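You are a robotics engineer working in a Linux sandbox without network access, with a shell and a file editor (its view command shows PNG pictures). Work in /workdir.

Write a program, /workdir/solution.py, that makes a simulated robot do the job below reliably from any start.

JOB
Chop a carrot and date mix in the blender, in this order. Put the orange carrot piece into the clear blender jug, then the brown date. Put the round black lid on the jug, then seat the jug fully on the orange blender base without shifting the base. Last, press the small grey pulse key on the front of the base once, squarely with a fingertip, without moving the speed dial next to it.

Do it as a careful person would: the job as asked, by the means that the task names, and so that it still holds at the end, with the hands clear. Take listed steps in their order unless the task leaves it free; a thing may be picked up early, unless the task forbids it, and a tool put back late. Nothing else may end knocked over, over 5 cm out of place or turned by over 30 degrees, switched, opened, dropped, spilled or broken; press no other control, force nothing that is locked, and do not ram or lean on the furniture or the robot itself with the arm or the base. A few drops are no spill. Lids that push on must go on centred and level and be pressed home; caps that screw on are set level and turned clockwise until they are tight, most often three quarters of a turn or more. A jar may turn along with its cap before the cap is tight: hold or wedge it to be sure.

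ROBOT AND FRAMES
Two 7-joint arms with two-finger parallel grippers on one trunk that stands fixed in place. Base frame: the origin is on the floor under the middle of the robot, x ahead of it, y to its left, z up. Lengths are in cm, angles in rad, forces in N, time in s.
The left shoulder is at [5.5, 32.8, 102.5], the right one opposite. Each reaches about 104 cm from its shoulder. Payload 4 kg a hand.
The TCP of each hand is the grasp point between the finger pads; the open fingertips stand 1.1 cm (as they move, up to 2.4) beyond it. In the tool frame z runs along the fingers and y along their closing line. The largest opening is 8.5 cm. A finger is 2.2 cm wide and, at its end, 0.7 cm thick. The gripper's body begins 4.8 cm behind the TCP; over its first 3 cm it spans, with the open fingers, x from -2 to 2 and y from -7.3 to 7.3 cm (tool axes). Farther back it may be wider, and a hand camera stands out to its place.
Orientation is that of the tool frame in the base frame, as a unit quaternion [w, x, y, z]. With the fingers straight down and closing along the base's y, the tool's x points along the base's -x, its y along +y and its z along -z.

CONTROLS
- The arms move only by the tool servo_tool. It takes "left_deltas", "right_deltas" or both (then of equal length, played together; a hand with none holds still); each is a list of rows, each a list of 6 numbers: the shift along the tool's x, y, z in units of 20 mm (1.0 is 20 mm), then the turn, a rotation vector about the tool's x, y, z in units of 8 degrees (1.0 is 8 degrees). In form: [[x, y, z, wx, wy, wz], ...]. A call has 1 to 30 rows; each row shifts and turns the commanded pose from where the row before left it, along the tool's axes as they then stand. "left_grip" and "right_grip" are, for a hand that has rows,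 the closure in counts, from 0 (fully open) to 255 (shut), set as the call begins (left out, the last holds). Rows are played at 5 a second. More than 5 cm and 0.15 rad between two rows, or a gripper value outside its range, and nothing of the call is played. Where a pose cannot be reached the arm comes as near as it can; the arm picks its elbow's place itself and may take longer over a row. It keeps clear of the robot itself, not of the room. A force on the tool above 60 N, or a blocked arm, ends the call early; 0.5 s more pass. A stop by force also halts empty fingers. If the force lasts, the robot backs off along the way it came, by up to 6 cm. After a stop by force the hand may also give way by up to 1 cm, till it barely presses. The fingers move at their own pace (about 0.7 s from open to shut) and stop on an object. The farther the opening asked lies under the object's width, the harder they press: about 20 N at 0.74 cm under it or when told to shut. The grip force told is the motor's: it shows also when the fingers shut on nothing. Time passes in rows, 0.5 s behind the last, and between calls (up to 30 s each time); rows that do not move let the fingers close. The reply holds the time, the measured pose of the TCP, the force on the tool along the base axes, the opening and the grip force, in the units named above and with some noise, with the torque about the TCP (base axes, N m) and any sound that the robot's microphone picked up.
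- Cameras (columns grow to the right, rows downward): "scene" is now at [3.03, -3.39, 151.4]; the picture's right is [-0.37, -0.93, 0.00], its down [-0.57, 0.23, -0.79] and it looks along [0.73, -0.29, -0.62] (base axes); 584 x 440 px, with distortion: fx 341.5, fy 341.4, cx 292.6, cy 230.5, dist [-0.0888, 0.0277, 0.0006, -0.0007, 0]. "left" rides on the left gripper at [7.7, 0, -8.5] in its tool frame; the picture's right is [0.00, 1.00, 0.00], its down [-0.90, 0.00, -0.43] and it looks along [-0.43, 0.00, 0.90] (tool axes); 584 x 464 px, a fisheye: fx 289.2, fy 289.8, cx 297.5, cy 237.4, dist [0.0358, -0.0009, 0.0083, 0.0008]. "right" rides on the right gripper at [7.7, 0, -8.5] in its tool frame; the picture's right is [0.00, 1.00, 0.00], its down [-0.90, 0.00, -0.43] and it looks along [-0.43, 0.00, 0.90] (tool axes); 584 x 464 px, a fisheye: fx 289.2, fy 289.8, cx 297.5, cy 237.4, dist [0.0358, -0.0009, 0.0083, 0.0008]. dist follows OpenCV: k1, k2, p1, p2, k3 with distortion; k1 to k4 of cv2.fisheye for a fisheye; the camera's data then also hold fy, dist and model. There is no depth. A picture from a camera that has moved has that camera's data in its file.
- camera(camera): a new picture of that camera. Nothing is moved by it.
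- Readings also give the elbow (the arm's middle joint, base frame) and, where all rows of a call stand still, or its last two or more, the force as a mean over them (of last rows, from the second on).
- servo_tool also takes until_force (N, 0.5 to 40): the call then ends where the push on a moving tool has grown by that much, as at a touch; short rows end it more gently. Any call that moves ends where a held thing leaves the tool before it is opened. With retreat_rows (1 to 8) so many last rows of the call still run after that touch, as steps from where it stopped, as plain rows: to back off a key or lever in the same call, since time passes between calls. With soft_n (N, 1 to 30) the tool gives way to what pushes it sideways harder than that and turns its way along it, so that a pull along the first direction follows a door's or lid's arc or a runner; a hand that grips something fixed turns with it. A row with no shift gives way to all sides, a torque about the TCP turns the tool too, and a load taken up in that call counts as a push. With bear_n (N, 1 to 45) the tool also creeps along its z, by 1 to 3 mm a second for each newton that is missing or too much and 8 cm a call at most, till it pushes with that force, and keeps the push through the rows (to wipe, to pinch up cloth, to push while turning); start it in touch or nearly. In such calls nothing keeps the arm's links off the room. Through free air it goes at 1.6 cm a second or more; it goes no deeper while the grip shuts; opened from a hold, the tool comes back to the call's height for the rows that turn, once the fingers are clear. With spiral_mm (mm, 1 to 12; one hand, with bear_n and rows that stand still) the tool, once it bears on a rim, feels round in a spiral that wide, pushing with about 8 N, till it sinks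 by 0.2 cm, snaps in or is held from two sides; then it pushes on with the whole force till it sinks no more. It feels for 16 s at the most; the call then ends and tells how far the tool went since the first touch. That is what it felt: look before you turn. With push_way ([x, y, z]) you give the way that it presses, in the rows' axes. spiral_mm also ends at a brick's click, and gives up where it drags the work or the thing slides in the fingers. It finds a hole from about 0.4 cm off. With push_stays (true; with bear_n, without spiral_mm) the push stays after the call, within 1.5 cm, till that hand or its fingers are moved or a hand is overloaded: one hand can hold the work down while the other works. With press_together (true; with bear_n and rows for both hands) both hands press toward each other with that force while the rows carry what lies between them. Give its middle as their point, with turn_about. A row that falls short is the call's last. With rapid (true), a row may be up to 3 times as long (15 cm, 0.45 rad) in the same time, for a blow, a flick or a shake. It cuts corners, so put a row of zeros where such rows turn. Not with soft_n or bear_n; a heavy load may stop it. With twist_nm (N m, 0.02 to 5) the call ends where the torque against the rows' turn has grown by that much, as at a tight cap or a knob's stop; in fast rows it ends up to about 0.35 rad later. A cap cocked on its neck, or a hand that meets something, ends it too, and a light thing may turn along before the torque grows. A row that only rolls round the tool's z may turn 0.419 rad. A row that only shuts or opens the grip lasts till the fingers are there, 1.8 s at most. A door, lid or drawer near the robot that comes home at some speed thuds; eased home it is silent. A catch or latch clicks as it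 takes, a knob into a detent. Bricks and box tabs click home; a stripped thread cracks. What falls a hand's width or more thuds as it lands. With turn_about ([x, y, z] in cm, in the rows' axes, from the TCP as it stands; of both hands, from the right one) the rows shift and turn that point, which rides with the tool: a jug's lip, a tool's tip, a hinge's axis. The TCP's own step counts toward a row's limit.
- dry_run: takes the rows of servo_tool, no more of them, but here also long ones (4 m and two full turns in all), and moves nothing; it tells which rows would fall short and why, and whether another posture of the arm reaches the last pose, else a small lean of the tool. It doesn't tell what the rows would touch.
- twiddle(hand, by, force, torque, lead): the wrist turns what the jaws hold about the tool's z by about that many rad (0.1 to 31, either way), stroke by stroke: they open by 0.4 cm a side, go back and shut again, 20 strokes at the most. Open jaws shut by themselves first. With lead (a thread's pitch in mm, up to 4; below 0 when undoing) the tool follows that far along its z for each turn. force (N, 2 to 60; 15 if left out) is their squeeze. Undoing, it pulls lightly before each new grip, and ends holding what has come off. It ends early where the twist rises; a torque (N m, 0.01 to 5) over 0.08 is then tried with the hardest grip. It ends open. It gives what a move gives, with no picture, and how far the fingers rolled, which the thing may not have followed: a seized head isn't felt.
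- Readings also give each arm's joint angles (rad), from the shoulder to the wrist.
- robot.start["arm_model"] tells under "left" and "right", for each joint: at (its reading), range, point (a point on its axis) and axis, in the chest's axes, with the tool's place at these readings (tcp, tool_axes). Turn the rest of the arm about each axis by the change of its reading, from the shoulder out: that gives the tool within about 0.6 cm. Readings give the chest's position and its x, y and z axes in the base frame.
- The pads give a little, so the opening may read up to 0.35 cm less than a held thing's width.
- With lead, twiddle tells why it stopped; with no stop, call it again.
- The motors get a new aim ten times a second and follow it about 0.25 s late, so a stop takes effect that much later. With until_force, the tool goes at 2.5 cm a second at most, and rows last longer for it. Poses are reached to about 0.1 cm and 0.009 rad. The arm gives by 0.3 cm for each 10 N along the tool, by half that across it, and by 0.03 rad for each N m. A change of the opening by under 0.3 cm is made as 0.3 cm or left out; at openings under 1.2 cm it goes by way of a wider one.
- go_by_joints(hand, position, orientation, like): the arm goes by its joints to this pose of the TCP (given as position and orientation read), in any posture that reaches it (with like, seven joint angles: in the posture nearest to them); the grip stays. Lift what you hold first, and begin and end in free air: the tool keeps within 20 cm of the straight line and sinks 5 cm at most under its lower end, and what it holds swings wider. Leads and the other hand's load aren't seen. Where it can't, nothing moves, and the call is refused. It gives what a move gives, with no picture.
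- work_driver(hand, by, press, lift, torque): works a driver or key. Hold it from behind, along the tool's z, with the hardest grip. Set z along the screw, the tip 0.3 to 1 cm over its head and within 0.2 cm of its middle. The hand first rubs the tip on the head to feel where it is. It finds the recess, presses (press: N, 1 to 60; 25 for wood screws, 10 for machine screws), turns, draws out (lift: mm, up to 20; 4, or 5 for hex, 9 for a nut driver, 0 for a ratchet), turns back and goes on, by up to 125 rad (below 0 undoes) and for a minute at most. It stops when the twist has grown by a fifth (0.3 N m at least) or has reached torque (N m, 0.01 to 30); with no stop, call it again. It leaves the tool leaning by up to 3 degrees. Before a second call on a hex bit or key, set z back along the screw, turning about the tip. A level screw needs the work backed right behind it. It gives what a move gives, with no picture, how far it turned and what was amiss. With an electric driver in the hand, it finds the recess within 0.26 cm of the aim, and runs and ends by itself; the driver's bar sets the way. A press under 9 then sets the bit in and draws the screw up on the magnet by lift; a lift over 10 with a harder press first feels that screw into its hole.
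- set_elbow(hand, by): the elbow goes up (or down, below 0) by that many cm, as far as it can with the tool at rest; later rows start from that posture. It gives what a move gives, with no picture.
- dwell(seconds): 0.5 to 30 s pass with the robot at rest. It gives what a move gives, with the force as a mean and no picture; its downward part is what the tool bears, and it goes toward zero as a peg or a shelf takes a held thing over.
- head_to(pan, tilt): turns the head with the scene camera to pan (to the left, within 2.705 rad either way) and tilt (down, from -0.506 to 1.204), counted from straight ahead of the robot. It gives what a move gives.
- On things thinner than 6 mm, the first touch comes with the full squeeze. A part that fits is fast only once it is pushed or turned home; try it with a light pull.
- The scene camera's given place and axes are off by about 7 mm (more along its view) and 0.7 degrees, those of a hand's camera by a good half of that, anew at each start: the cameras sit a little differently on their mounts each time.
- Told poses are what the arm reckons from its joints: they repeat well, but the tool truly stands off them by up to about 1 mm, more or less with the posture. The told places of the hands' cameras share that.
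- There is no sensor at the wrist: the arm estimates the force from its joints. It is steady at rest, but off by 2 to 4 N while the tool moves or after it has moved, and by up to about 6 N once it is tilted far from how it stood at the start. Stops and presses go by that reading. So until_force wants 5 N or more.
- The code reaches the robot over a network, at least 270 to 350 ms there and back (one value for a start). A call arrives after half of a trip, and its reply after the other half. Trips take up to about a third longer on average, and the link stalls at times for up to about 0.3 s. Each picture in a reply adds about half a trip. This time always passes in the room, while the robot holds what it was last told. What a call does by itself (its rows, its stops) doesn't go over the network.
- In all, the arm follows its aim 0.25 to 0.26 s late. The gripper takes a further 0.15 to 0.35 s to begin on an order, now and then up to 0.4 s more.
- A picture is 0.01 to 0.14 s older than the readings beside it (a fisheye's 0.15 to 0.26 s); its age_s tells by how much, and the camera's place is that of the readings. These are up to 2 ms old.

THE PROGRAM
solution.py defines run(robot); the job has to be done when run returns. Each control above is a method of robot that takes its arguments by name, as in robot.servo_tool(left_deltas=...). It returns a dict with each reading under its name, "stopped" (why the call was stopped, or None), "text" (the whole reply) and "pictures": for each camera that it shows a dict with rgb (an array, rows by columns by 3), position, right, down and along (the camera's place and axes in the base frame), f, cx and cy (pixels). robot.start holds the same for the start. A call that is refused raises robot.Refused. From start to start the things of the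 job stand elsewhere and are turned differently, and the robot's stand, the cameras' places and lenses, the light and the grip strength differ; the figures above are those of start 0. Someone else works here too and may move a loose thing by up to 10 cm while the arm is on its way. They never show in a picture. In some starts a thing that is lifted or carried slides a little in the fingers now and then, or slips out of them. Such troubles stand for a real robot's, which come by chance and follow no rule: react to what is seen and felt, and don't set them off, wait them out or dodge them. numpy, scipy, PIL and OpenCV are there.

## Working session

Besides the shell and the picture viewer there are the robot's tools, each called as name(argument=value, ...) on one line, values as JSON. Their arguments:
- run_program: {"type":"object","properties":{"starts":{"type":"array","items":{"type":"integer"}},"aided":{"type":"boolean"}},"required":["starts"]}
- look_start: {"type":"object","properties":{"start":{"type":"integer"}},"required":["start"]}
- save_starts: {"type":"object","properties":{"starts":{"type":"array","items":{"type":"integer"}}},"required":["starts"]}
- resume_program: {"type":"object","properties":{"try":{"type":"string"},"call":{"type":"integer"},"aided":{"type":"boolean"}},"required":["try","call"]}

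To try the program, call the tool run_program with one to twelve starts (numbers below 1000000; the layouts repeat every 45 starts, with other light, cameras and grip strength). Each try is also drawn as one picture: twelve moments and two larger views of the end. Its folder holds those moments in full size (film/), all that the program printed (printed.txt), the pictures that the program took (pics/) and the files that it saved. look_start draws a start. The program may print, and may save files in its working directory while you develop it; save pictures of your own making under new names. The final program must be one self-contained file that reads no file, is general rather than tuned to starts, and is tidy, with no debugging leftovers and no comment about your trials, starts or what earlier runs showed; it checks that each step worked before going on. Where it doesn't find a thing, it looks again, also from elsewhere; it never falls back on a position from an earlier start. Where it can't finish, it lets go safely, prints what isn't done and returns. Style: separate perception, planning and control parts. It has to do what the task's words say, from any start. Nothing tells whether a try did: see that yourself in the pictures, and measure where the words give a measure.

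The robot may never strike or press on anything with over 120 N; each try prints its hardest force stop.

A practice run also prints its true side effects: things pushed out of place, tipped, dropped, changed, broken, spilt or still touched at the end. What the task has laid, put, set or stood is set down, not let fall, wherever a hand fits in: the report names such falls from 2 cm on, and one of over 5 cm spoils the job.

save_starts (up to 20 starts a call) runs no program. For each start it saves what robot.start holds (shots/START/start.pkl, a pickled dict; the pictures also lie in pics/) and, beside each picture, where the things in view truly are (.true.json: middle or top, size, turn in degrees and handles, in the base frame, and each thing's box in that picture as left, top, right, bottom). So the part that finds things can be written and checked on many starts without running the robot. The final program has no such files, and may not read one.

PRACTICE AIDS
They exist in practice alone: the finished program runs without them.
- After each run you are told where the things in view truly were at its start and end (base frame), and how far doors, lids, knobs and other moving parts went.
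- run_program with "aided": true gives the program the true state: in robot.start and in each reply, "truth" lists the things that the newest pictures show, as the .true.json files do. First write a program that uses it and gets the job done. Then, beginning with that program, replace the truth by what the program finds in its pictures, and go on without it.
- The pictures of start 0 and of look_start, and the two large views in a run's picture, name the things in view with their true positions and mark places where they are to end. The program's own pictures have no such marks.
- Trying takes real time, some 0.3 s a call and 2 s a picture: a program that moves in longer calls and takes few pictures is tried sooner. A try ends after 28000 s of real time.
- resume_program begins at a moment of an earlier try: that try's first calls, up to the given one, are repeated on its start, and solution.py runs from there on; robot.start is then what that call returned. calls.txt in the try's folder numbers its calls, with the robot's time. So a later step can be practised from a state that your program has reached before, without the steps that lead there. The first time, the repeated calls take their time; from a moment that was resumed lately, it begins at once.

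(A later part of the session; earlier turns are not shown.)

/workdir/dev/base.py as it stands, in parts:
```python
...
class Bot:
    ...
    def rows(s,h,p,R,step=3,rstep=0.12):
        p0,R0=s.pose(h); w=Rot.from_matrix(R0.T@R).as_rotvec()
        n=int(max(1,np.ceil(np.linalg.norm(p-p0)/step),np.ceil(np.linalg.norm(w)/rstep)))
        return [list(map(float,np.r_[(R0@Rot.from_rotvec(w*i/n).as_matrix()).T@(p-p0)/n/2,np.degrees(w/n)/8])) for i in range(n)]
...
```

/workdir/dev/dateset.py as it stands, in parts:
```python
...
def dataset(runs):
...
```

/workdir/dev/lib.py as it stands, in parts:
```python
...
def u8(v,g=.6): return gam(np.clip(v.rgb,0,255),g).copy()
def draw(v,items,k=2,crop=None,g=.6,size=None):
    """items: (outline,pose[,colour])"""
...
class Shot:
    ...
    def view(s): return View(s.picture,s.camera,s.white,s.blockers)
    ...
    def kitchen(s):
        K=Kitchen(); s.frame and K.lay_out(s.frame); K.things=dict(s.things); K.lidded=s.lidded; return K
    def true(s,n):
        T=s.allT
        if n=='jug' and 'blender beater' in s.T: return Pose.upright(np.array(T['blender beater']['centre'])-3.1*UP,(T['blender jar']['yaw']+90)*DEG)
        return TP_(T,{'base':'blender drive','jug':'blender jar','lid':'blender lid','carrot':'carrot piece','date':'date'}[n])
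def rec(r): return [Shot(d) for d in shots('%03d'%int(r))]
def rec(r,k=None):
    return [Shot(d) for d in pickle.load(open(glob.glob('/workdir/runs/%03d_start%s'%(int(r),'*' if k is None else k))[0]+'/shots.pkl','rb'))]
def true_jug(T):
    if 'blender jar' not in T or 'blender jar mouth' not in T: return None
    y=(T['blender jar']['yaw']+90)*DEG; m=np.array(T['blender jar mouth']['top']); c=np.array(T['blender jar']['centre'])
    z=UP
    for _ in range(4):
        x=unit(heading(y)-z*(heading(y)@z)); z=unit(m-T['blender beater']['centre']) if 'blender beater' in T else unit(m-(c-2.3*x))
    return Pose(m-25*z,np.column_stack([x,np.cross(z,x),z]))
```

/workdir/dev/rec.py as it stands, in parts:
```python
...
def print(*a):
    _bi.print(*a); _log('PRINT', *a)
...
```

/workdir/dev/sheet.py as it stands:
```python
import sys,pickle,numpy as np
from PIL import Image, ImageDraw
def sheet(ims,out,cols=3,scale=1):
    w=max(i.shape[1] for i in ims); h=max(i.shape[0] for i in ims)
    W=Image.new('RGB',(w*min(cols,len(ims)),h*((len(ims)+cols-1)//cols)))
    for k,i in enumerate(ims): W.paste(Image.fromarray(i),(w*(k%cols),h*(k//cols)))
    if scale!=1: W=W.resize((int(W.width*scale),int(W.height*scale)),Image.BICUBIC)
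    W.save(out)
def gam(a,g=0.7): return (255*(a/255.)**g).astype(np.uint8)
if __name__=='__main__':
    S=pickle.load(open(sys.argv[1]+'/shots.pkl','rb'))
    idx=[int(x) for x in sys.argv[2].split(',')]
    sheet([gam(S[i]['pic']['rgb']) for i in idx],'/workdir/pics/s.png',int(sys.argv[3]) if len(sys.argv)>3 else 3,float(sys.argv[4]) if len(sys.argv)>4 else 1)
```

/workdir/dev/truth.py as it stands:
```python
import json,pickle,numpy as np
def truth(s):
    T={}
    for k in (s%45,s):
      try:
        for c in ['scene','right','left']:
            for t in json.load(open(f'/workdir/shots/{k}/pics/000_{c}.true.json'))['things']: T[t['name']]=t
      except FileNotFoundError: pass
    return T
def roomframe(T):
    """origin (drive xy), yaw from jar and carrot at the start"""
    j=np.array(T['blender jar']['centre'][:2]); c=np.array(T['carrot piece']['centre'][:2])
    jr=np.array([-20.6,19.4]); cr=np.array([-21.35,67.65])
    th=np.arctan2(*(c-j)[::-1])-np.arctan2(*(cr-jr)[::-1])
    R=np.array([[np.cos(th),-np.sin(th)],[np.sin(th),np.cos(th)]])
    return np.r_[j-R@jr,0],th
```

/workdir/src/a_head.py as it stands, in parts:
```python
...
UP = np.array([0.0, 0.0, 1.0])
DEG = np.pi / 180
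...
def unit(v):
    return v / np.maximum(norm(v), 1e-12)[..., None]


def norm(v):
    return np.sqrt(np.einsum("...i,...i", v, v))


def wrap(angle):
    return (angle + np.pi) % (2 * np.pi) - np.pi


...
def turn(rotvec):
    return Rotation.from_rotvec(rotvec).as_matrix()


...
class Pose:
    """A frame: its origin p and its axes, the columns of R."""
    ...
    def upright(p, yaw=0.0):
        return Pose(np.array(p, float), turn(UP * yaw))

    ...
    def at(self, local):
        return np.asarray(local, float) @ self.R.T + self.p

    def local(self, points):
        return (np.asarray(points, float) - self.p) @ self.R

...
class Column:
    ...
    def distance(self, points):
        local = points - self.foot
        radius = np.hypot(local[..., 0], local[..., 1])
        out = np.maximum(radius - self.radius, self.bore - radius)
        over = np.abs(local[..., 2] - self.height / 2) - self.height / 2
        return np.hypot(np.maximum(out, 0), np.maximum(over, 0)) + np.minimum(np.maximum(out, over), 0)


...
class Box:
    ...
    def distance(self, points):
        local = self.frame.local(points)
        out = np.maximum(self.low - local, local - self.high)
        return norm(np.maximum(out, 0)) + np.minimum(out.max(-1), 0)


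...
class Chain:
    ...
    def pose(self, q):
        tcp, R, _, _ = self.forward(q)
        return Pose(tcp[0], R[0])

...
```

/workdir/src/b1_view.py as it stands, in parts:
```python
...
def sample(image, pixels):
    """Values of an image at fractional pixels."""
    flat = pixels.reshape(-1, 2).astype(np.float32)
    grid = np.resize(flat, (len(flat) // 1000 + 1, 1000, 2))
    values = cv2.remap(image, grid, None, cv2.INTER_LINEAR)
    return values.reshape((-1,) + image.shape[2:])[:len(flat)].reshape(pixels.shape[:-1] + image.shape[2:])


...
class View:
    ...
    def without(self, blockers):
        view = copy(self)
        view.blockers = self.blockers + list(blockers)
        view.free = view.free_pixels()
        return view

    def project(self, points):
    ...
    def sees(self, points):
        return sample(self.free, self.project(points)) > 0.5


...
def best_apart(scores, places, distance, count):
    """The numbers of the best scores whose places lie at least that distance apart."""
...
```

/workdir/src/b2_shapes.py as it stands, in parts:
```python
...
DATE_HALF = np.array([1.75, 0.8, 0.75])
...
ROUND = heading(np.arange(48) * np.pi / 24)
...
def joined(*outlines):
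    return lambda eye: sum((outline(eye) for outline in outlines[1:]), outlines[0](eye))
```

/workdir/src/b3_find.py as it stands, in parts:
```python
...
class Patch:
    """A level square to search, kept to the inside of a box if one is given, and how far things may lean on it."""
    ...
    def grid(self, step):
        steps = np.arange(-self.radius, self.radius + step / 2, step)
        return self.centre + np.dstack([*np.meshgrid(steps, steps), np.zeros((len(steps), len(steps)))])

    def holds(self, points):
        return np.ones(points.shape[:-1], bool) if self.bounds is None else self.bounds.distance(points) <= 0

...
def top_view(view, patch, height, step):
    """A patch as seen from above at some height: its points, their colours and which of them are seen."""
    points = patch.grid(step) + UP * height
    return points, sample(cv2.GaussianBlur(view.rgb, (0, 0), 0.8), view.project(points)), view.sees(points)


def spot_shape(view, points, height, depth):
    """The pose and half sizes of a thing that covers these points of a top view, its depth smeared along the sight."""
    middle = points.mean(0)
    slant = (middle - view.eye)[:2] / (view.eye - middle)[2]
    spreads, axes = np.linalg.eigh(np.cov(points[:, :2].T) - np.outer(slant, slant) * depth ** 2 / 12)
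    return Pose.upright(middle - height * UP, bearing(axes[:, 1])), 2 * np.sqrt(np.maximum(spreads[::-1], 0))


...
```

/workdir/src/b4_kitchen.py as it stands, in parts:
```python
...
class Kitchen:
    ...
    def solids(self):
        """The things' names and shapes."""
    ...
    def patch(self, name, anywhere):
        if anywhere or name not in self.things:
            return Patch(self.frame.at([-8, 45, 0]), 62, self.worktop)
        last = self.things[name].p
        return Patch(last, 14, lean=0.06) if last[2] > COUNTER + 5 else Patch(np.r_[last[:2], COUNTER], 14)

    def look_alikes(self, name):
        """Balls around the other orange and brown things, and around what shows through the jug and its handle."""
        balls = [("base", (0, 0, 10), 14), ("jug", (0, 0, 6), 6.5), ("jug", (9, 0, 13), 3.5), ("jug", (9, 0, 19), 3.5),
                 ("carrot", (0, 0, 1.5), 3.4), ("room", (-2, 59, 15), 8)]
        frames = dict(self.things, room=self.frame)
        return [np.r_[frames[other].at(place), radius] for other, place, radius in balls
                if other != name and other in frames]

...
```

```bash
cd /workdir/dev; cat > t16.py <<'EOF'
from lib import *
S=rec(25,19); ims=[]
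for i in (9,11,13):
    s=S[i]; v=s.view.without(s.kitchen.look_alikes('date')); im=u8(v); im[v.free<.5]//=2; ims.append(im)
S=rec(25,1)
for i in (23,26,22):
    s=S[i]; j=true_jug(s.allT); ims.append(draw(s.view,[(joined(foot_outline,wall_outline,top_outline,handle_outline),j)],k=1))
cv2.imwrite('/workdir/dev/v.png',np.vstack([np.hstack(ims[:3]),np.hstack(ims[3:])])[...,::-1])
EOF
./py t16.py
```

```text
(no output)
```

View /workdir/dev/v.png

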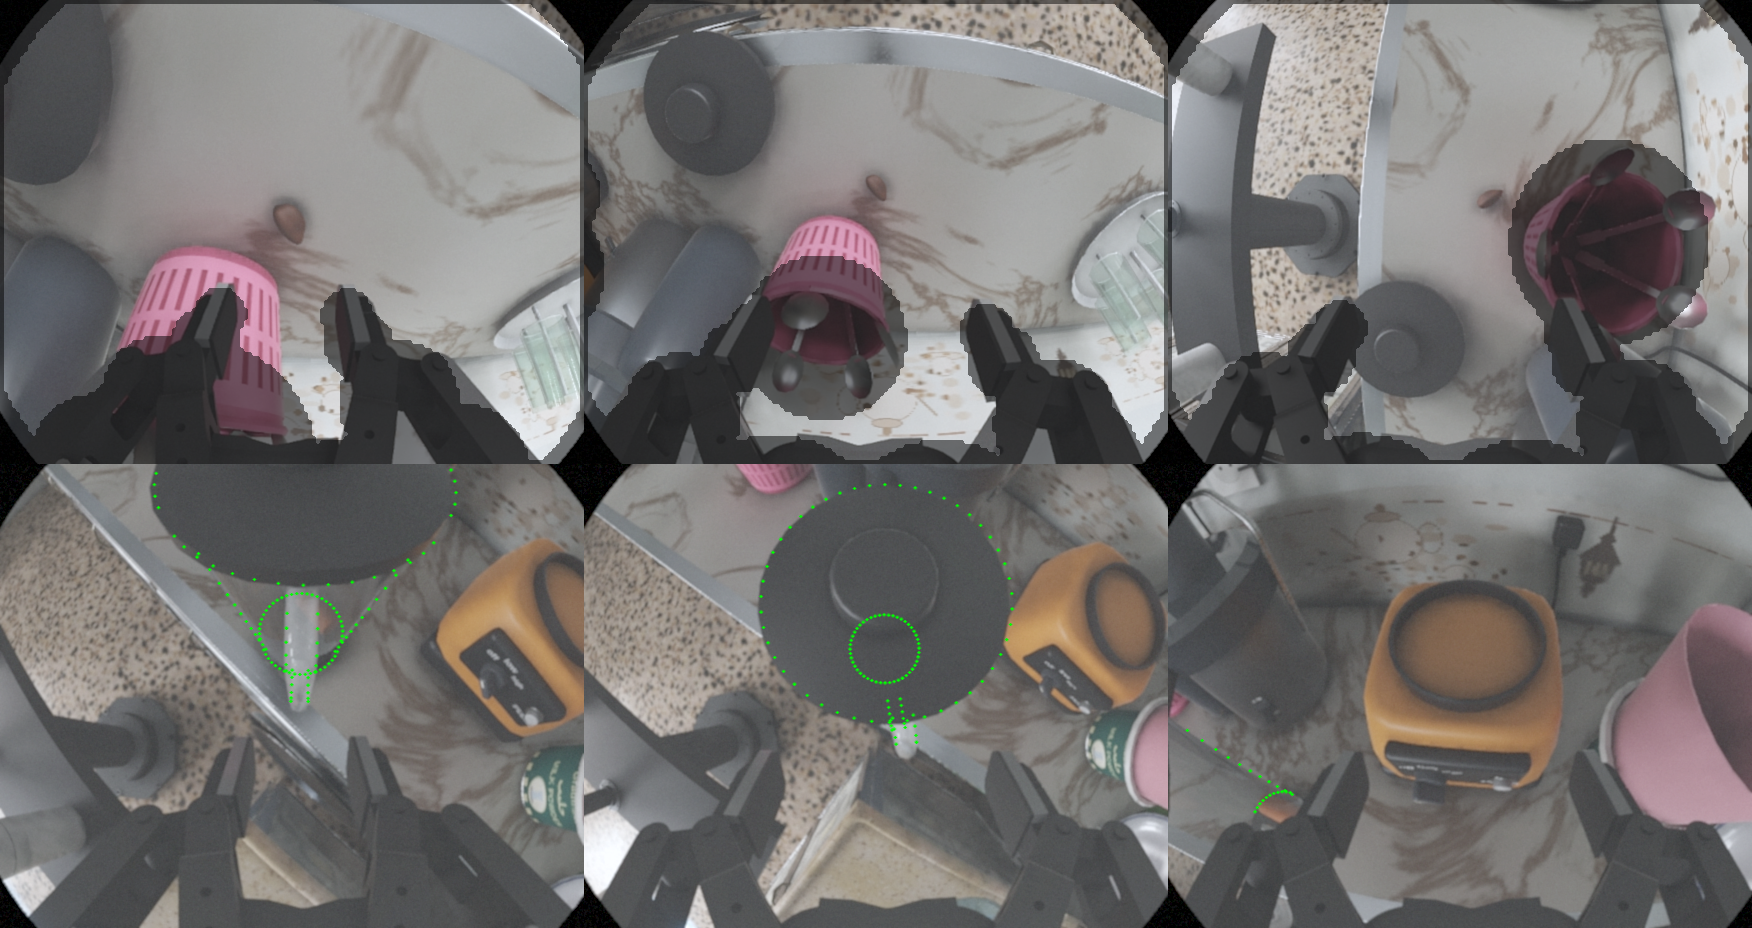

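```bash
cd /workdir/dev; cat dateset.py; cat > t16.py <<'EOF'
from lib import *
S=rec(25,19); rows=[]
for i in (9,11,13,15,27,29,12,16):
    s=S[i]; v=s.view.without(s.kitchen.look_alikes('date')); P=s.true('date'); step=.2
    points, colours, seen = top_view(v, Patch(P.p,6), DATE_HALF[2], step)
    red, green, blue = cv2.split(cv2.GaussianBlur(colours, (0, 0), 0.2 / step) + 1)
    shade, redness = green + blue, 2 * red / (green + blue)
    tone = np.log(redness ** 3 / shade); d=norm(points-points[30,30]); c=tone-np.median(tone[abs(d-3)<.5]); m=c[d<1].max()
    print(i,'max %.2f'%m,'redness %.2f'%np.median(redness[d<.7]),'shade ratio %.2f'%(np.median(shade[d<.7])/np.median(shade[abs(d-3)<.5])), 'around redness %.2f'%np.median(redness[abs(d-3)<.5]), s.white)
    g=lambda a:np.dstack([np.clip(a*255,0,255).astype(np.uint8)]*3)
    rows.append(np.vstack([gam(colours,.6),g(c/m),g((c>.6*m)*.5+(c>.75*m)*.5)]))
cv2.imwrite('/workdir/dev/v.png',cv2.resize(np.hstack(rows)[...,::-1],None,fx=3,fy=3,interpolation=cv2.INTER_NEAREST))
EOF
./py t16.py
```

```text
from lib import *
def dataset(runs):

    for k in STARTS:
        S=st(k); T=truth(k)
        if 'date' not in T: continue
        o,th=roomframe(T); K=Kitchen(); F=Pose.upright(o+UP*84.9,th); K.lay_out(F); K.things={'base':F,'jug':F@Pose.upright([-19,21,0]),'carrot':F@Pose.upright([-21.3,67.6,0])}
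        for c,p in S['pictures'].items():
            ch=[Chain(S,h).balls(np.array(S[h+'_joint angles']),hand_balls(8.5)) for h in SIDES]
            v=View(p,told_camera(p),white_of(p),np.vstack([np.column_stack([a[0],b]) for a,b in ch])); yield (f's{k}{c[0]}',v,TP_(T,'date'),K)
    for d in runs:
        for f in glob.glob('/workdir/runs/%03d_*'%d):
            k=f.split('start')[1]
            for i,s in enumerate(rec(d,k)):
                if s.frame is None or 'date' not in s.allT: continue
                D=s.true('date'); yield (f'{d}:{k}:{i}{s.cam[0]}',s.view,D if 'date' in s.loose and abs(D.p[2]-84.9)<1 else None,s.kitchen)

9 max 1.65 redness 1.42 shade ratio 0.46 around redness 1.09 [1.04 1.01 0.94]
11 max 1.68 redness 1.38 shade ratio 0.46 around redness 1.09 [1.04 1.01 0.94]
13 max 1.63 redness 1.30 shade ratio 0.46 around redness 1.07 [1.04 1.01 0.94]
15 max 1.51 redness 1.32 shade ratio 0.54 around redness 1.05 [1.04 1.01 0.94]
27 max 1.61 redness 1.42 shade ratio 0.47 around redness 1.11 [1.04 1.01 0.94]
29 max 1.61 redness 1.40 shade ratio 0.45 around redness 1.10 [1.04 1.01 0.94]
12 max 1.54 redness 1.45 shade ratio 0.49 around redness 1.14 [1.04 1.02 0.94]
16 max 1.42 redness 1.43 shade ratio 0.51 around redness 1.15 [1.04 1.02 0.94]
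```

View /workdir/dev/v.png

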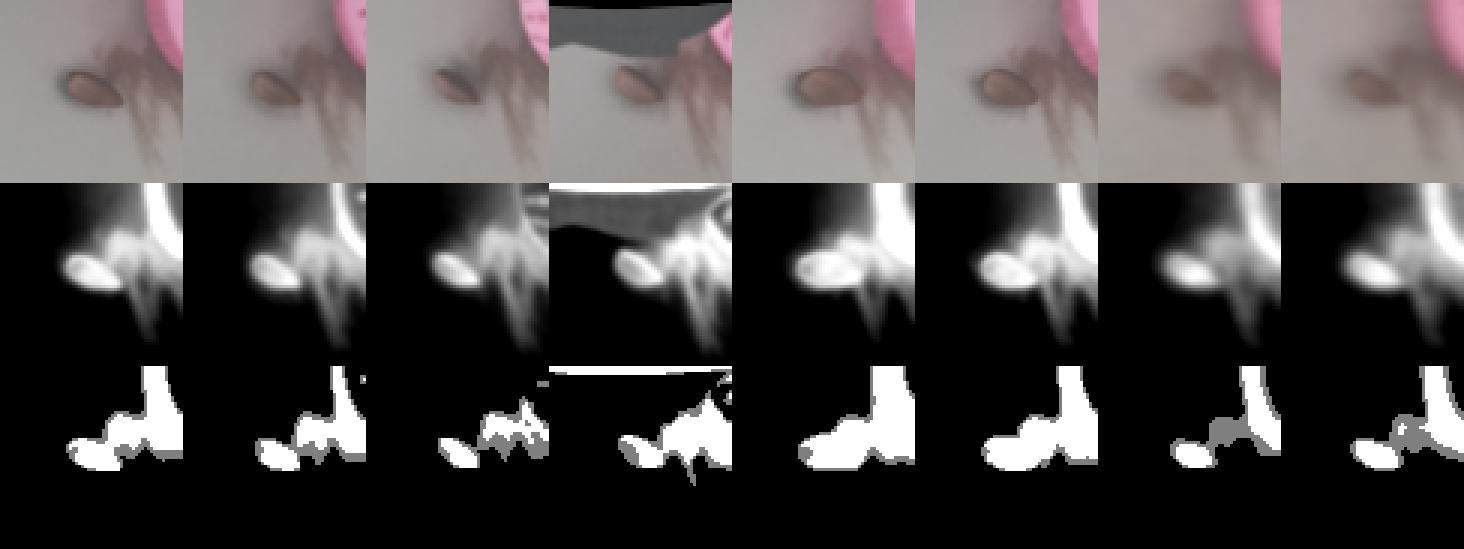

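```bash
cd /workdir/dev; cat > t17.py <<'EOF'
from dateset import *
import pickle
D=[]
S=rec(25,19); F=S[9].frame; P=S[9].true('date'); vein=F.local(P.p+[2.2,-1.6,0]); print(F.local(P.p),vein)
R={'date':[],'vein':[]}
for n,v,P,K in dataset([18,19,20,21,22,25]):
    for what,p in (('date',P and P.p+.75*UP),('vein',K.frame.at(vein))):
        if p is None or not v.without(K.look_alikes('date')).sees(p) or (what=='vein' and P is not None and norm(P.p-p)<2.3): continue
        c=sample(cv2.GaussianBlur(v.rgb,(0,0),.8),v.project(p+.35*ROUND)).mean(0); o=np.median(sample(v.rgb,v.project(p+3*ROUND)),0)
        if o.mean()<20: continue
        R[what].append(np.r_[np.log(c[0]/c[1]),np.log(c[1]/c[2]),np.log(c[1]/o[1]),np.log(c[0]/c[1]*o[1]/o[0]),np.log(c[1]/c[2]*o[2]/o[1]),v.fisheye,norm(v.eye-p)])
for w in R:
    A=np.array(R[w]); A=A[A[:,2]<-.25]
    for nm,m in (('near',(A[:,5]>0)&(A[:,6]<40)),('far',(A[:,5]>0)&(A[:,6]>=40)),('scene',A[:,5]==0)):
        print(w,nm,m.sum()); print(np.percentile(A[m,:5],[2,10,50,90,98],axis=0).T)
EOF
./py t17.py
```

```text
[-10.44  63.77  -0.  ] [-8.19 62.25 -0.  ]
date near 111
[[ 0.14  0.16  0.22  0.32  0.34]
 [-0.02  0.01  0.04  0.07  0.08]
 [-1.06 -0.95 -0.8  -0.64 -0.6 ]
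 [ 0.13  0.15  0.19  0.24  0.26]
 [-0.02 -0.01  0.02  0.07  0.08]]
date far 96
[[ 0.11  0.15  0.21  0.28  0.32]
 [-0.03 -0.01  0.03  0.06  0.08]
 [-1.22 -1.1  -0.82 -0.42 -0.28]
 [ 0.05  0.1   0.17  0.23  0.3 ]
 [-0.05 -0.03  0.01  0.05  0.1 ]]
date scene 75
[[ 0.07  0.14  0.21  0.34  0.35]
 [-0.02  0.01  0.05  0.1   0.11]
 [-0.91 -0.77 -0.66 -0.36 -0.27]
 [ 0.    0.04  0.14  0.23  0.26]
 [-0.02 -0.01  0.02  0.09  0.09]]
vein near 135
[[ 0.14  0.17  0.26  0.32  0.36]
 [-0.01 -0.01  0.02  0.06  0.07]
 [-0.49 -0.45 -0.38 -0.3  -0.27]
 [ 0.02  0.04  0.08  0.13  0.14]
 [-0.01  0.    0.04  0.07  0.09]]
vein far 260
[[ 0.12  0.14  0.19  0.23  0.28]
 [-0.01  0.03  0.06  0.07  0.08]
 [-0.49 -0.46 -0.36 -0.29 -0.26]
 [-0.03  0.01  0.05  0.09  0.12]
 [ 0.01  0.03  0.06  0.1   0.11]]
vein scene 126
[[ 0.2   0.22  0.24  0.27  0.28]
 [ 0.01  0.02  0.04  0.05  0.06]
 [-0.46 -0.39 -0.33 -0.28 -0.25]
 [-0.07 -0.01  0.07  0.09  0.11]
 [-0.    0.01  0.03  0.05  0.12]]
```

```bash
cd /workdir/dev; cat > t17.py <<'EOF'
from dateset import *
import lib
def cands(view, patch, step=0.2):
    points, colours, seen = top_view(view, patch, DATE_HALF[2], step)
    red, green, blue = cv2.split(cv2.GaussianBlur(colours, (0, 0), 0.2 / step) + 1)
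    shade, redness = green + blue, 2 * red / (green + blue)
    shifts = np.round(ROUND[::3, :2] * 2.8 / step).astype(int)
    around = np.sort([np.roll(shade, shift, (0, 1)) for shift in shifts], 0)[2:6].mean(0)
    darkness = (1 - shade / around) * np.clip((redness - 1.06) / 0.1, 0, 1) * seen * patch.holds(points)
    out=[]
    for i in best_apart(darkness.ravel() - 0.2, points.reshape(-1, 3), 3.0, 8):
        r,c=np.unravel_index(i,darkness.shape); b=np.s_[r-30:r+31,c-30:c+31]
        if colours[b].shape[:2]==(61,61): out.append((darkness[r,c],points[r,c],colours[b].copy(),seen[b].copy()))
    return out
D=[]
for n,v,P,K in dataset([18,19,20,21,22,25]):
    v=v.without(K.look_alikes('date'))
    vis=P is not None and v.sees(P.p+.75*UP+2*ROUND).all() and all(o.distance(P.p+np.linspace(.02,1,60)[:,None]*(v.eye-P.p)+UP).min()>-1 for o in K.zones[2:]+[s for m,s in K.solids() if m!='date'])
    D.append((n,v.eye,v.fisheye,P and (P.p,P.yaw),vis,K.frame.p,K.frame.R,cands(v,K.patch('date',True))))
pickle.dump(D,open('dates.pkl','wb')); print(len(D))
EOF
time ./py t17.py
```

```text
bash:  6267 Killed                     ./py t17.py

real	1m7.835s
user	0m55.828s
sys	0m8.664s
```

```bash
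cd /workdir/dev; sed -i 's/points\[r,c\],/points[r,c].copy(),/' t17.py; time ./py t17.py
cat > t18.py <<'EOF'
from lib import *
from types import SimpleNamespace as NS
D=pickle.load(open('dates.pkl','rb')); step=.2
def judge(view,c,levels,opn):
    dk,p,colours,seen=c; points=Patch(p,6).grid(step)
    red, green, blue = cv2.split(cv2.GaussianBlur(colours, (0, 0), 0.2 / step) + 1)
    shade, redness = green + blue, 2 * red / (green + blue)
    distance = norm(points - p)
    def con(t): c=t-np.median(t[np.abs(distance - 3) < 0.5]); return c,c[distance<1].max()
    contrast,m=con(np.log(redness**3/shade)); dark,dm=con(-np.log(shade))
    for k,(a,b) in enumerate(levels):
        mask=(contrast > a*m) & (dark>b*dm) & (redness > 1.06)
        if opn and k: mask=ndimage.binary_opening(ndimage.binary_fill_holes(mask),iterations=opn)
        labels, _ = ndimage.label(mask)
        inside = (labels == labels[30,30]) & (labels > 0)
        if inside.sum() * step ** 2 > 1 and np.median(redness[inside]) < 1.6:
            pose, (length, radius) = spot_shape(view, points[inside], DATE_HALF[2], 1.3)
            if 1.1 < length < 2.3 and radius < 1.5:
                return NS(pose=pose,s=np.median(contrast[inside]),d=np.median(dark[inside]),k=k,l=length,r=radius,red=np.median(redness[inside]),dk=dk,seen=seen[inside].mean(),im=colours,area=inside.sum()*step**2)
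def ev(levels,opn):
    R=[]
    for n,eye,fish,P,vis,Fp,FR,C in D:
        ms=[m for c in C[:5] if c[0]>.25 and (m:=judge(NS(eye=eye),c,levels,opn))]
        for m in ms: m.true=P is not None and norm(m.pose.p-P[0])<(1.2+(norm(eye-P[0])/45)**2*.8); m.n=n; m.loc=Pose(Fp,FR).local(m.pose.p); m.dist=norm(eye-m.pose.p); m.el=unit(eye-m.pose.p)[2]; m.P=P
        R.append((n,eye,fish,P,vis,ms))
    return R
if __name__=='__main__':
  for levels,opn in (([(.6,0)],0),([(.6,0),(.7,0),(.8,0)],0),([(.6,0),(.6,.6),(.6,.72),(.6,.8)],0),([(.6,0),(.6,.6),(.6,.72),(.6,.8)],2),([(.6,0),(.65,.6),(.7,.7),(.75,.78)],2),([(.55,.55),(.65,.65),(.75,.75)],2)):
    R=ev(levels,opn); near=[r for r in R if r[4] and norm(r[1]-r[3][0])<42]
    F=[m for r in R for m in r[5] if not m.true and m.s>.7]; E=[norm(m.pose.p-m.P[0]) for r in near for m in r[5] if m.true]
    print(levels,opn,'near',len(near),'miss',[r[0] for r in near if not any(m.true and m.s>.7 for m in r[5])],'far miss',sum(not any(m.true and m.s>.7 for m in r[5]) for r in R if r[4]),'false',len(F),'sure',sum(m.s>1.1 and m.el>.52 for m in F),'err',np.percentile(E,[50,90,100]))
EOF
time ./py t18.py
```

```text
1113
[(0.6, 0)] 0 near 107 miss ['25:19:9r', '25:19:11r', '25:19:13r', '25:19:15r', '25:19:21r', '25:19:23r', '25:19:25r', '25:19:27r', '25:19:29r', '25:19:30r', '25:19:32r', '25:19:33r', '25:19:35r', '25:19:37r', '25:19:40r', '25:19:41r', '25:19:43r', '25:19:45r', '25:19:47r', '25:19:54r', '25:19:55r', '25:19:57r', '25:19:60r', '25:19:61r', '25:19:63r', '25:19:65r', '25:19:66r', '25:19:68r', '25:19:69r', '25:19:71r', '25:19:73r', '25:19:75r', '25:19:79r'] far miss 50 false 17 sure 2 err [0.31 0.62 1.31]
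[(0.6, 0), (0.7, 0), (0.8, 0)] 0 near 107 miss ['25:19:9r', '25:19:15r', '25:19:21r', '25:19:23r', '25:19:25r', '25:19:27r', '25:19:29r', '25:19:30r', '25:19:32r', '25:19:37r', '25:19:57r', '25:19:60r', '25:19:61r', '25:19:65r', '25:19:68r', '25:19:69r', '25:19:75r', '25:19:79r'] far miss 21 false 277 sure 6 err [0.31 0.59 1.31]
[(0.6, 0), (0.6, 0.6), (0.6, 0.72), (0.6, 0.8)] 0 near 107 miss ['25:19:15r', '25:19:21r', '25:19:23r', '25:19:25r', '25:19:27r', '25:19:55r', '25:19:57r', '25:19:60r', '25:19:65r', '25:19:66r', '25:19:68r', '25:19:75r'] far miss 25 false 361 sure 46 err [0.4  1.03 1.38]
[(0.6, 0), (0.6, 0.6), (0.6, 0.72), (0.6, 0.8)] 2 near 107 miss ['25:19:9r', '25:19:11r', '25:19:15r', '25:19:21r', '25:19:23r', '25:19:25r', '25:19:27r', '25:19:29r', '25:19:30r', '25:19:40r', '25:19:41r', '25:19:43r', '25:19:47r', '25:19:54r', '25:19:55r', '25:19:57r', '25:19:60r', '25:19:61r', '25:19:63r', '25:19:65r', '25:19:66r', '25:19:68r', '25:19:71r', '25:19:73r', '25:19:75r', '25:19:79r'] far miss 34 false 340 sure 25 err [0.32 0.64 1.44]
[(0.6, 0), (0.65, 0.6), (0.7, 0.7), (0.75, 0.78)] 2 near 107 miss ['25:19:9r', '25:19:15r', '25:19:21r', '25:19:23r', '25:19:25r', '25:19:27r', '25:19:29r', '25:19:40r', '25:19:41r', '25:19:47r', '25:19:54r', '25:19:57r', '25:19:60r', '25:19:63r', '25:19:65r', '25:19:68r', '25:19:69r', '25:19:71r', '25:19:73r', '25:19:75r', '25:19:79r'] far miss 22 false 330 sure 19 err [0.34 0.65 1.45]
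[(0.55, 0.55), (0.65, 0.65), (0.75, 0.75)] 2 near 107 miss ['25:19:3r', '25:19:9r', '25:19:11r', '25:19:15r', '25:19:21r', '25:19:23r', '25:19:25r', '25:19:27r', '25:19:30r', '25:19:32r', '25:19:33r', '25:19:35r', '25:19:37r', '25:19:40r', '25:19:41r', '25:19:43r', '25:19:47r', '25:19:54r', '25:19:57r', '25:19:60r', '25:19:61r', '25:19:63r', '25:19:65r', '25:19:66r', '25:19:68r', '25:19:71r', '25:19:73r', '25:19:75r', '25:19:79r'] far miss 32 false 342 sure 30 err [0.41 0.68 1.36]
real	2m31.186s
user	2m19.362s
sys	0m15.646s

real	0m14.264s
user	0m14.033s
sys	0m0.228s
```

```bash
cd /workdir/dev; cat > t19.py <<'EOF'
from lib import *
from types import SimpleNamespace as NS
import t18,time
step=.2
def judge(view,c,par,opn):
    power,cap,off=par
    dk,p,colours,seen=c
    red, green, blue = cv2.split(cv2.GaussianBlur(colours, (0, 0), 0.15 / step) + 1)
    shade, redness = green + blue, 2 * red / (green + blue)
    tone=np.log(redness**power/shade).astype(np.float32)
    slant = (p - view.eye)[:2] / (view.eye - p)[2]
    shifts=np.array(list(product(np.arange(-1.2,1.21,.2),repeat=2)))[:,None]; best=None
    U=ROUND[::2,:2]; o=max(off,norm(p-view.eye)/200)
    for yaw,b in product(np.arange(0,180,15)*DEG,(.75,1.0)):
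        A=turn(UP*yaw)[:2,:2]*[1.75,b]; L=np.linalg.cholesky(A@A.T+np.outer(slant,slant)*.5)
        rim=U@L.T; out=unit(U@np.linalg.inv(L))
        f=lambda im,pts: sample(im,30+pts/step)
        d=f(tone,shifts+rim-o*out)-f(tone,shifts+rim+o*out)
        sc=np.tanh(d/cap).mean(1); i=np.argmax(sc)
        if best is None or sc[i]>best[0]: best=sc[i],shifts[i,0],yaw,rim,out,d[i]
    sc,s,yaw,rim,out,d=best
    ins=s+np.vstack([.3*rim,.65*rim]); ring=s+3*U
    dark=np.log(np.median(f(shade,ring))/np.median(f(shade,ins))); rr=np.median(f(redness,ins)); rc=np.log(rr/np.median(f(redness,ring)))
    return NS(pose=Pose.upright(p+np.r_[s,-.75],yaw),e=sc,s=dark+3*rc,d=dark,red=rr,rc=rc,q=np.percentile(d,25),dk=dk,im=colours,rim=s+rim,seen=f(seen.astype(np.float32),s+rim).mean())
t18.judge=judge
if __name__=='__main__':
  for par in ((3,.5,.3),(2,.4,.3),(2,.25,.3)):
    t0=time.time(); R=t18.ev(par,0); pickle.dump([(r[:5],[{k:v for k,v in vars(m).items() if k!='pose'}|{'p':m.pose.p,'yaw':m.pose.yaw} for m in r[5]]) for r in R],open('ell%d_%d.pkl'%(par[0],par[1]*100),'wb'))
    print(par,time.time()-t0)
    for nm,lo,hi in (('near',0,42),('mid',42,70),('far',70,999)):
        T=[m for r in R if r[4] for m in r[5] if m.true and lo<m.dist<hi]; F=[m for r in R for m in r[5] if not m.true and lo<m.dist<hi and m.s>.7 and 1.1<m.red<1.6]
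        print(' ',nm,len(T),'e',np.percentile([m.e for m in T],[0,2,10,50]),'s',np.percentile([m.s for m in T],[0,2,10,50]),'err',np.percentile([norm(m.pose.p-m.P[0]) for m in T],[50,90,100]),'yaw',np.percentile([abs(wrap(2*(m.pose.yaw-m.P[1])))/2/DEG for m in T],[50,90,100]),'| false',len(F),np.sort([m.e for m in F])[[-1,-3,-10,-30]])
EOF
./py t19.py
```

```text
(3, 0.5, 0.3) 14.503722190856934
  near 106 e [0.72 0.76 0.8  0.9 ] s [0.95 1.03 1.13 1.45] err [0.19 0.51 1.21] yaw [ 7.5  8.  14. ] | false 198 [0.87 0.76 0.75 0.7 ]
  mid 72 e [0.74 0.78 0.83 0.9 ] s [0.86 1.04 1.18 1.39] err [0.46 1.3  2.54] yaw [ 8.  14.8 47. ] | false 370 [0.84 0.79 0.72 0.68]
  far 85 e [0.79 0.83 0.85 0.91] s [0.79 0.83 0.92 1.17] err [0.63 1.81 2.63] yaw [ 7.  12.6 28. ] | false 90 [0.8  0.77 0.71 0.65]
(2, 0.4, 0.3) 14.47240424156189
  near 106 e [0.71 0.79 0.83 0.91] s [0.95 1.04 1.13 1.45] err [0.19 0.53 1.21] yaw [ 7.5  8.  14. ] | false 210 [0.88 0.82 0.77 0.72]
  mid 72 e [0.73 0.79 0.85 0.92] s [0.86 1.06 1.18 1.39] err [0.45 1.3  2.41] yaw [ 7.5 16.8 47. ] | false 388 [0.85 0.81 0.74 0.7 ]
  far 86 e [0.77 0.84 0.87 0.92] s [0.79 0.83 0.92 1.17] err [0.62 1.88 3.49] yaw [ 6.5 11.  63. ] | false 134 [0.83 0.81 0.74 0.68]
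(2, 0.25, 0.3) 14.131016254425049
  near 106 e [0.76 0.89 0.92 0.98] s [0.95 1.03 1.13 1.44] err [0.19 0.5  1.21] yaw [ 7.  8. 22.] | false 231 [0.96 0.92 0.9  0.87]
  mid 72 e [0.85 0.87 0.95 0.98] s [0.92 1.04 1.18 1.38] err [0.46 1.3  2.41] yaw [ 7.  23.3 53. ] | false 399 [0.96 0.93 0.87 0.85]
  far 86 e [0.85 0.96 0.97 0.99] s [0.79 0.84 0.92 1.17] err [0.64 1.88 3.47] yaw [ 7.  12.5 63. ] | false 133 [0.94 0.91 0.88 0.84]
```

```bash
cd /workdir/dev; cat > t20.py <<'EOF'
from lib import *
from types import SimpleNamespace as NS
R=[(r,[NS(**m) for m in ms]) for r,ms in pickle.load(open('ell3_50.pkl','rb'))]
T=sorted([m for r,ms in R if r[4] for m in ms if m.true],key=lambda m:m.e)[:12]
F=sorted([m for r,ms in R for m in ms if not m.true and m.s>.7 and 1.1<m.red<1.6],key=lambda m:-m.e)[:36]
ims=[]
for m in T+F:
    print(m.true,m.n,m.loc[:2].round(),'e %.2f s %.2f d %.2f rc %.2f red %.2f q %.2f dist %d el %.2f seen %.1f'%(m.e,m.s,m.d,m.rc,m.red,m.q,m.dist,m.el,m.seen))
    im=cv2.resize(gam(m.im,.6),None,fx=2,fy=2)
    for u in (30+m.rim/.2)*2: cv2.circle(im,tuple(u.round().astype(int)),0,(0,255,0))
    ims.append(im)
cv2.imwrite('/workdir/dev/v.png',np.vstack([np.hstack(ims[i:i+12]) for i in range(0,48,12)])[...,::-1])
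print([r[0] for r,ms in R if r[4] and not any(m.true for m in ms)])
EOF
./py t20.py
```

```text
True 25:19:27r [-11.  64.] e 0.72 s 1.48 d 0.76 rc 0.24 red 1.41 q 0.48 dist 20 el 0.56 seen 1.0
True s30l [-26.  58.] e 0.74 s 1.64 d 0.69 rc 0.32 red 1.31 q 0.33 dist 58 el 0.62 seen 1.0
True 19:1:32r [-15.  78.] e 0.75 s 1.19 d 0.78 rc 0.14 red 1.15 q 0.38 dist 33 el 0.99 seen 1.0
True 19:1:20r [-15.  78.] e 0.76 s 1.14 d 0.76 rc 0.13 red 1.15 q 0.42 dist 33 el 0.99 seen 1.0
True 19:1:16r [-16.  78.] e 0.77 s 1.11 d 0.77 rc 0.11 red 1.13 q 0.43 dist 20 el 0.98 seen 1.0
True 19:1:14r [-15.  79.] e 0.77 s 1.20 d 0.78 rc 0.14 red 1.15 q 0.50 dist 33 el 0.83 seen 1.0
True s30l [-25.  57.] e 0.77 s 1.40 d 0.61 rc 0.26 red 1.31 q 0.63 dist 59 el 0.61 seen 1.0
True 19:1:26r [-15.  78.] e 0.77 s 1.18 d 0.79 rc 0.13 red 1.15 q 0.44 dist 33 el 0.99 seen 1.0
True 25:19:57r [-11.  64.] e 0.78 s 1.48 d 0.78 rc 0.23 red 1.41 q 0.43 dist 38 el 0.67 seen 1.0
True 19:1:23r [-15.  78.] e 0.78 s 1.13 d 0.77 rc 0.12 red 1.13 q 0.47 dist 20 el 0.99 seen 1.0
True s25s [-18.  60.] e 0.79 s 0.84 d 0.44 rc 0.13 red 1.30 q 0.49 dist 89 el 0.73 seen 1.0
True 25:19:25r [-11.  63.] e 0.79 s 1.41 d 0.74 rc 0.22 red 1.39 q 0.44 dist 37 el 0.68 seen 1.0
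False 22:6:31l [ 4. 15.] e 0.87 s 1.03 d 0.58 rc 0.15 red 1.29 q 0.62 dist 36 el 0.86 seen 0.8
False 22:6:38r [ 4. 15.] e 0.84 s 1.11 d 0.60 rc 0.17 red 1.31 q 0.54 dist 49 el 0.66 seen 1.0
False 22:6:34l [ 4. 15.] e 0.84 s 1.20 d 0.62 rc 0.19 red 1.34 q 0.54 dist 55 el 0.73 seen 1.0
False 22:6:41s [-24.   7.] e 0.80 s 0.93 d 0.60 rc 0.11 red 1.13 q 0.47 dist 97 el 0.68 seen 0.5
False s7r [-14.  10.] e 0.79 s 1.69 d 0.96 rc 0.24 red 1.24 q 0.44 dist 54 el 0.67 seen 1.0
False 22:6:43s [-24.   7.] e 0.77 s 0.93 d 0.60 rc 0.11 red 1.12 q 0.37 dist 97 el 0.68 seen 0.5
False 25:19:42s [ 7. 71.] e 0.77 s 0.71 d 0.40 rc 0.10 red 1.19 q 0.46 dist 106 el 0.63 seen 0.4
False 25:6:8l [-17.  83.] e 0.77 s 0.90 d 0.47 rc 0.14 red 1.14 q 0.47 dist 22 el 0.91 seen 1.0
False 22:6:48l [ 4. 15.] e 0.77 s 1.12 d 0.64 rc 0.16 red 1.30 q 0.42 dist 51 el 0.50 seen 1.0
False 22:6:36r [ 4. 15.] e 0.76 s 1.05 d 0.71 rc 0.11 red 1.24 q 0.47 dist 49 el 0.67 seen 1.0
False 22:6:8l [-17.  83.] e 0.76 s 0.92 d 0.48 rc 0.15 red 1.14 q 0.46 dist 23 el 0.91 seen 1.0
False 25:19:76l [-18.  83.] e 0.76 s 0.96 d 0.49 rc 0.16 red 1.18 q 0.43 dist 37 el 0.98 seen 1.0
False 25:19:15r [-17.  83.] e 0.76 s 0.93 d 0.47 rc 0.15 red 1.17 q 0.42 dist 34 el 0.96 seen 1.0
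False 25:19:47r [-18.  83.] e 0.75 s 0.91 d 0.46 rc 0.15 red 1.17 q 0.41 dist 34 el 0.96 seen 1.0
False 22:6:52l [-18.  83.] e 0.75 s 0.88 d 0.46 rc 0.14 red 1.15 q 0.49 dist 31 el 0.82 seen 1.0
False 25:19:33r [-18.  83.] e 0.75 s 0.91 d 0.47 rc 0.15 red 1.17 q 0.43 dist 38 el 0.86 seen 1.0
False 25:19:35r [-18.  83.] e 0.75 s 0.92 d 0.47 rc 0.15 red 1.17 q 0.42 dist 40 el 0.89 seen 1.0
False 25:19:48s [-23.  -6.] e 0.75 s 0.75 d 0.50 rc 0.08 red 1.16 q 0.41 dist 104 el 0.63 seen 0.6
False 25:19:71r [-18.  83.] e 0.75 s 0.91 d 0.47 rc 0.14 red 1.17 q 0.44 dist 36 el 0.81 seen 1.0
False 22:6:42l [-18.  83.] e 0.74 s 0.92 d 0.48 rc 0.15 red 1.17 q 0.40 dist 36 el 1.00 seen 1.0
False 25:19:45r [-18.  83.] e 0.74 s 0.92 d 0.47 rc 0.15 red 1.17 q 0.42 dist 43 el 0.84 seen 1.0
False 25:19:16s [-23.  -6.] e 0.74 s 0.73 d 0.49 rc 0.08 red 1.16 q 0.39 dist 104 el 0.63 seen 0.6
False 22:6:44l [ 4. 15.] e 0.74 s 1.09 d 0.60 rc 0.16 red 1.30 q 0.38 dist 58 el 0.56 seen 1.0
False 25:19:13r [-17.  83.] e 0.74 s 0.90 d 0.47 rc 0.14 red 1.17 q 0.40 dist 43 el 0.84 seen 1.0
False s47l [-18.  84.] e 0.74 s 0.86 d 0.46 rc 0.13 red 1.17 q 0.43 dist 37 el 0.97 seen 1.0
False 25:19:37r [-18.  83.] e 0.74 s 0.92 d 0.47 rc 0.15 red 1.17 q 0.42 dist 34 el 0.96 seen 1.0
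False 21:2:32s [-5. 63.] e 0.74 s 1.28 d 0.48 rc 0.27 red 1.55 q 0.39 dist 96 el 0.69 seen 0.4
False 25:19:63r [-18.  83.] e 0.73 s 0.90 d 0.47 rc 0.14 red 1.17 q 0.41 dist 36 el 0.81 seen 1.0
False 25:19:43r [-18.  83.] e 0.73 s 0.93 d 0.48 rc 0.15 red 1.17 q 0.42 dist 36 el 0.81 seen 1.0
False 25:19:11r [-18.  83.] e 0.72 s 0.90 d 0.47 rc 0.14 red 1.16 q 0.40 dist 36 el 0.81 seen 1.0
False 25:42:20r [-18. -10.] e 0.72 s 0.89 d 0.44 rc 0.15 red 1.23 q 0.48 dist 43 el 0.82 seen 1.0
False s17s [-30.  76.] e 0.72 s 0.91 d 0.69 rc 0.07 red 1.11 q 0.34 dist 82 el 0.79 seen 1.0
False s3r [-18.  -9.] e 0.72 s 0.74 d 0.42 rc 0.11 red 1.14 q 0.34 dist 57 el 0.63 seen 1.0
False s40r [-16.   6.] e 0.72 s 1.52 d 0.89 rc 0.21 red 1.20 q 0.28 dist 56 el 0.65 seen 1.0
False s34s [-3. 63.] e 0.72 s 0.90 d 0.32 rc 0.19 red 1.59 q 0.44 dist 101 el 0.65 seen 1.0
False 25:19:66r [-18.  83.] e 0.71 s 0.88 d 0.45 rc 0.14 red 1.16 q 0.41 dist 39 el 0.83 seen 1.0
['25:19:15r']
```

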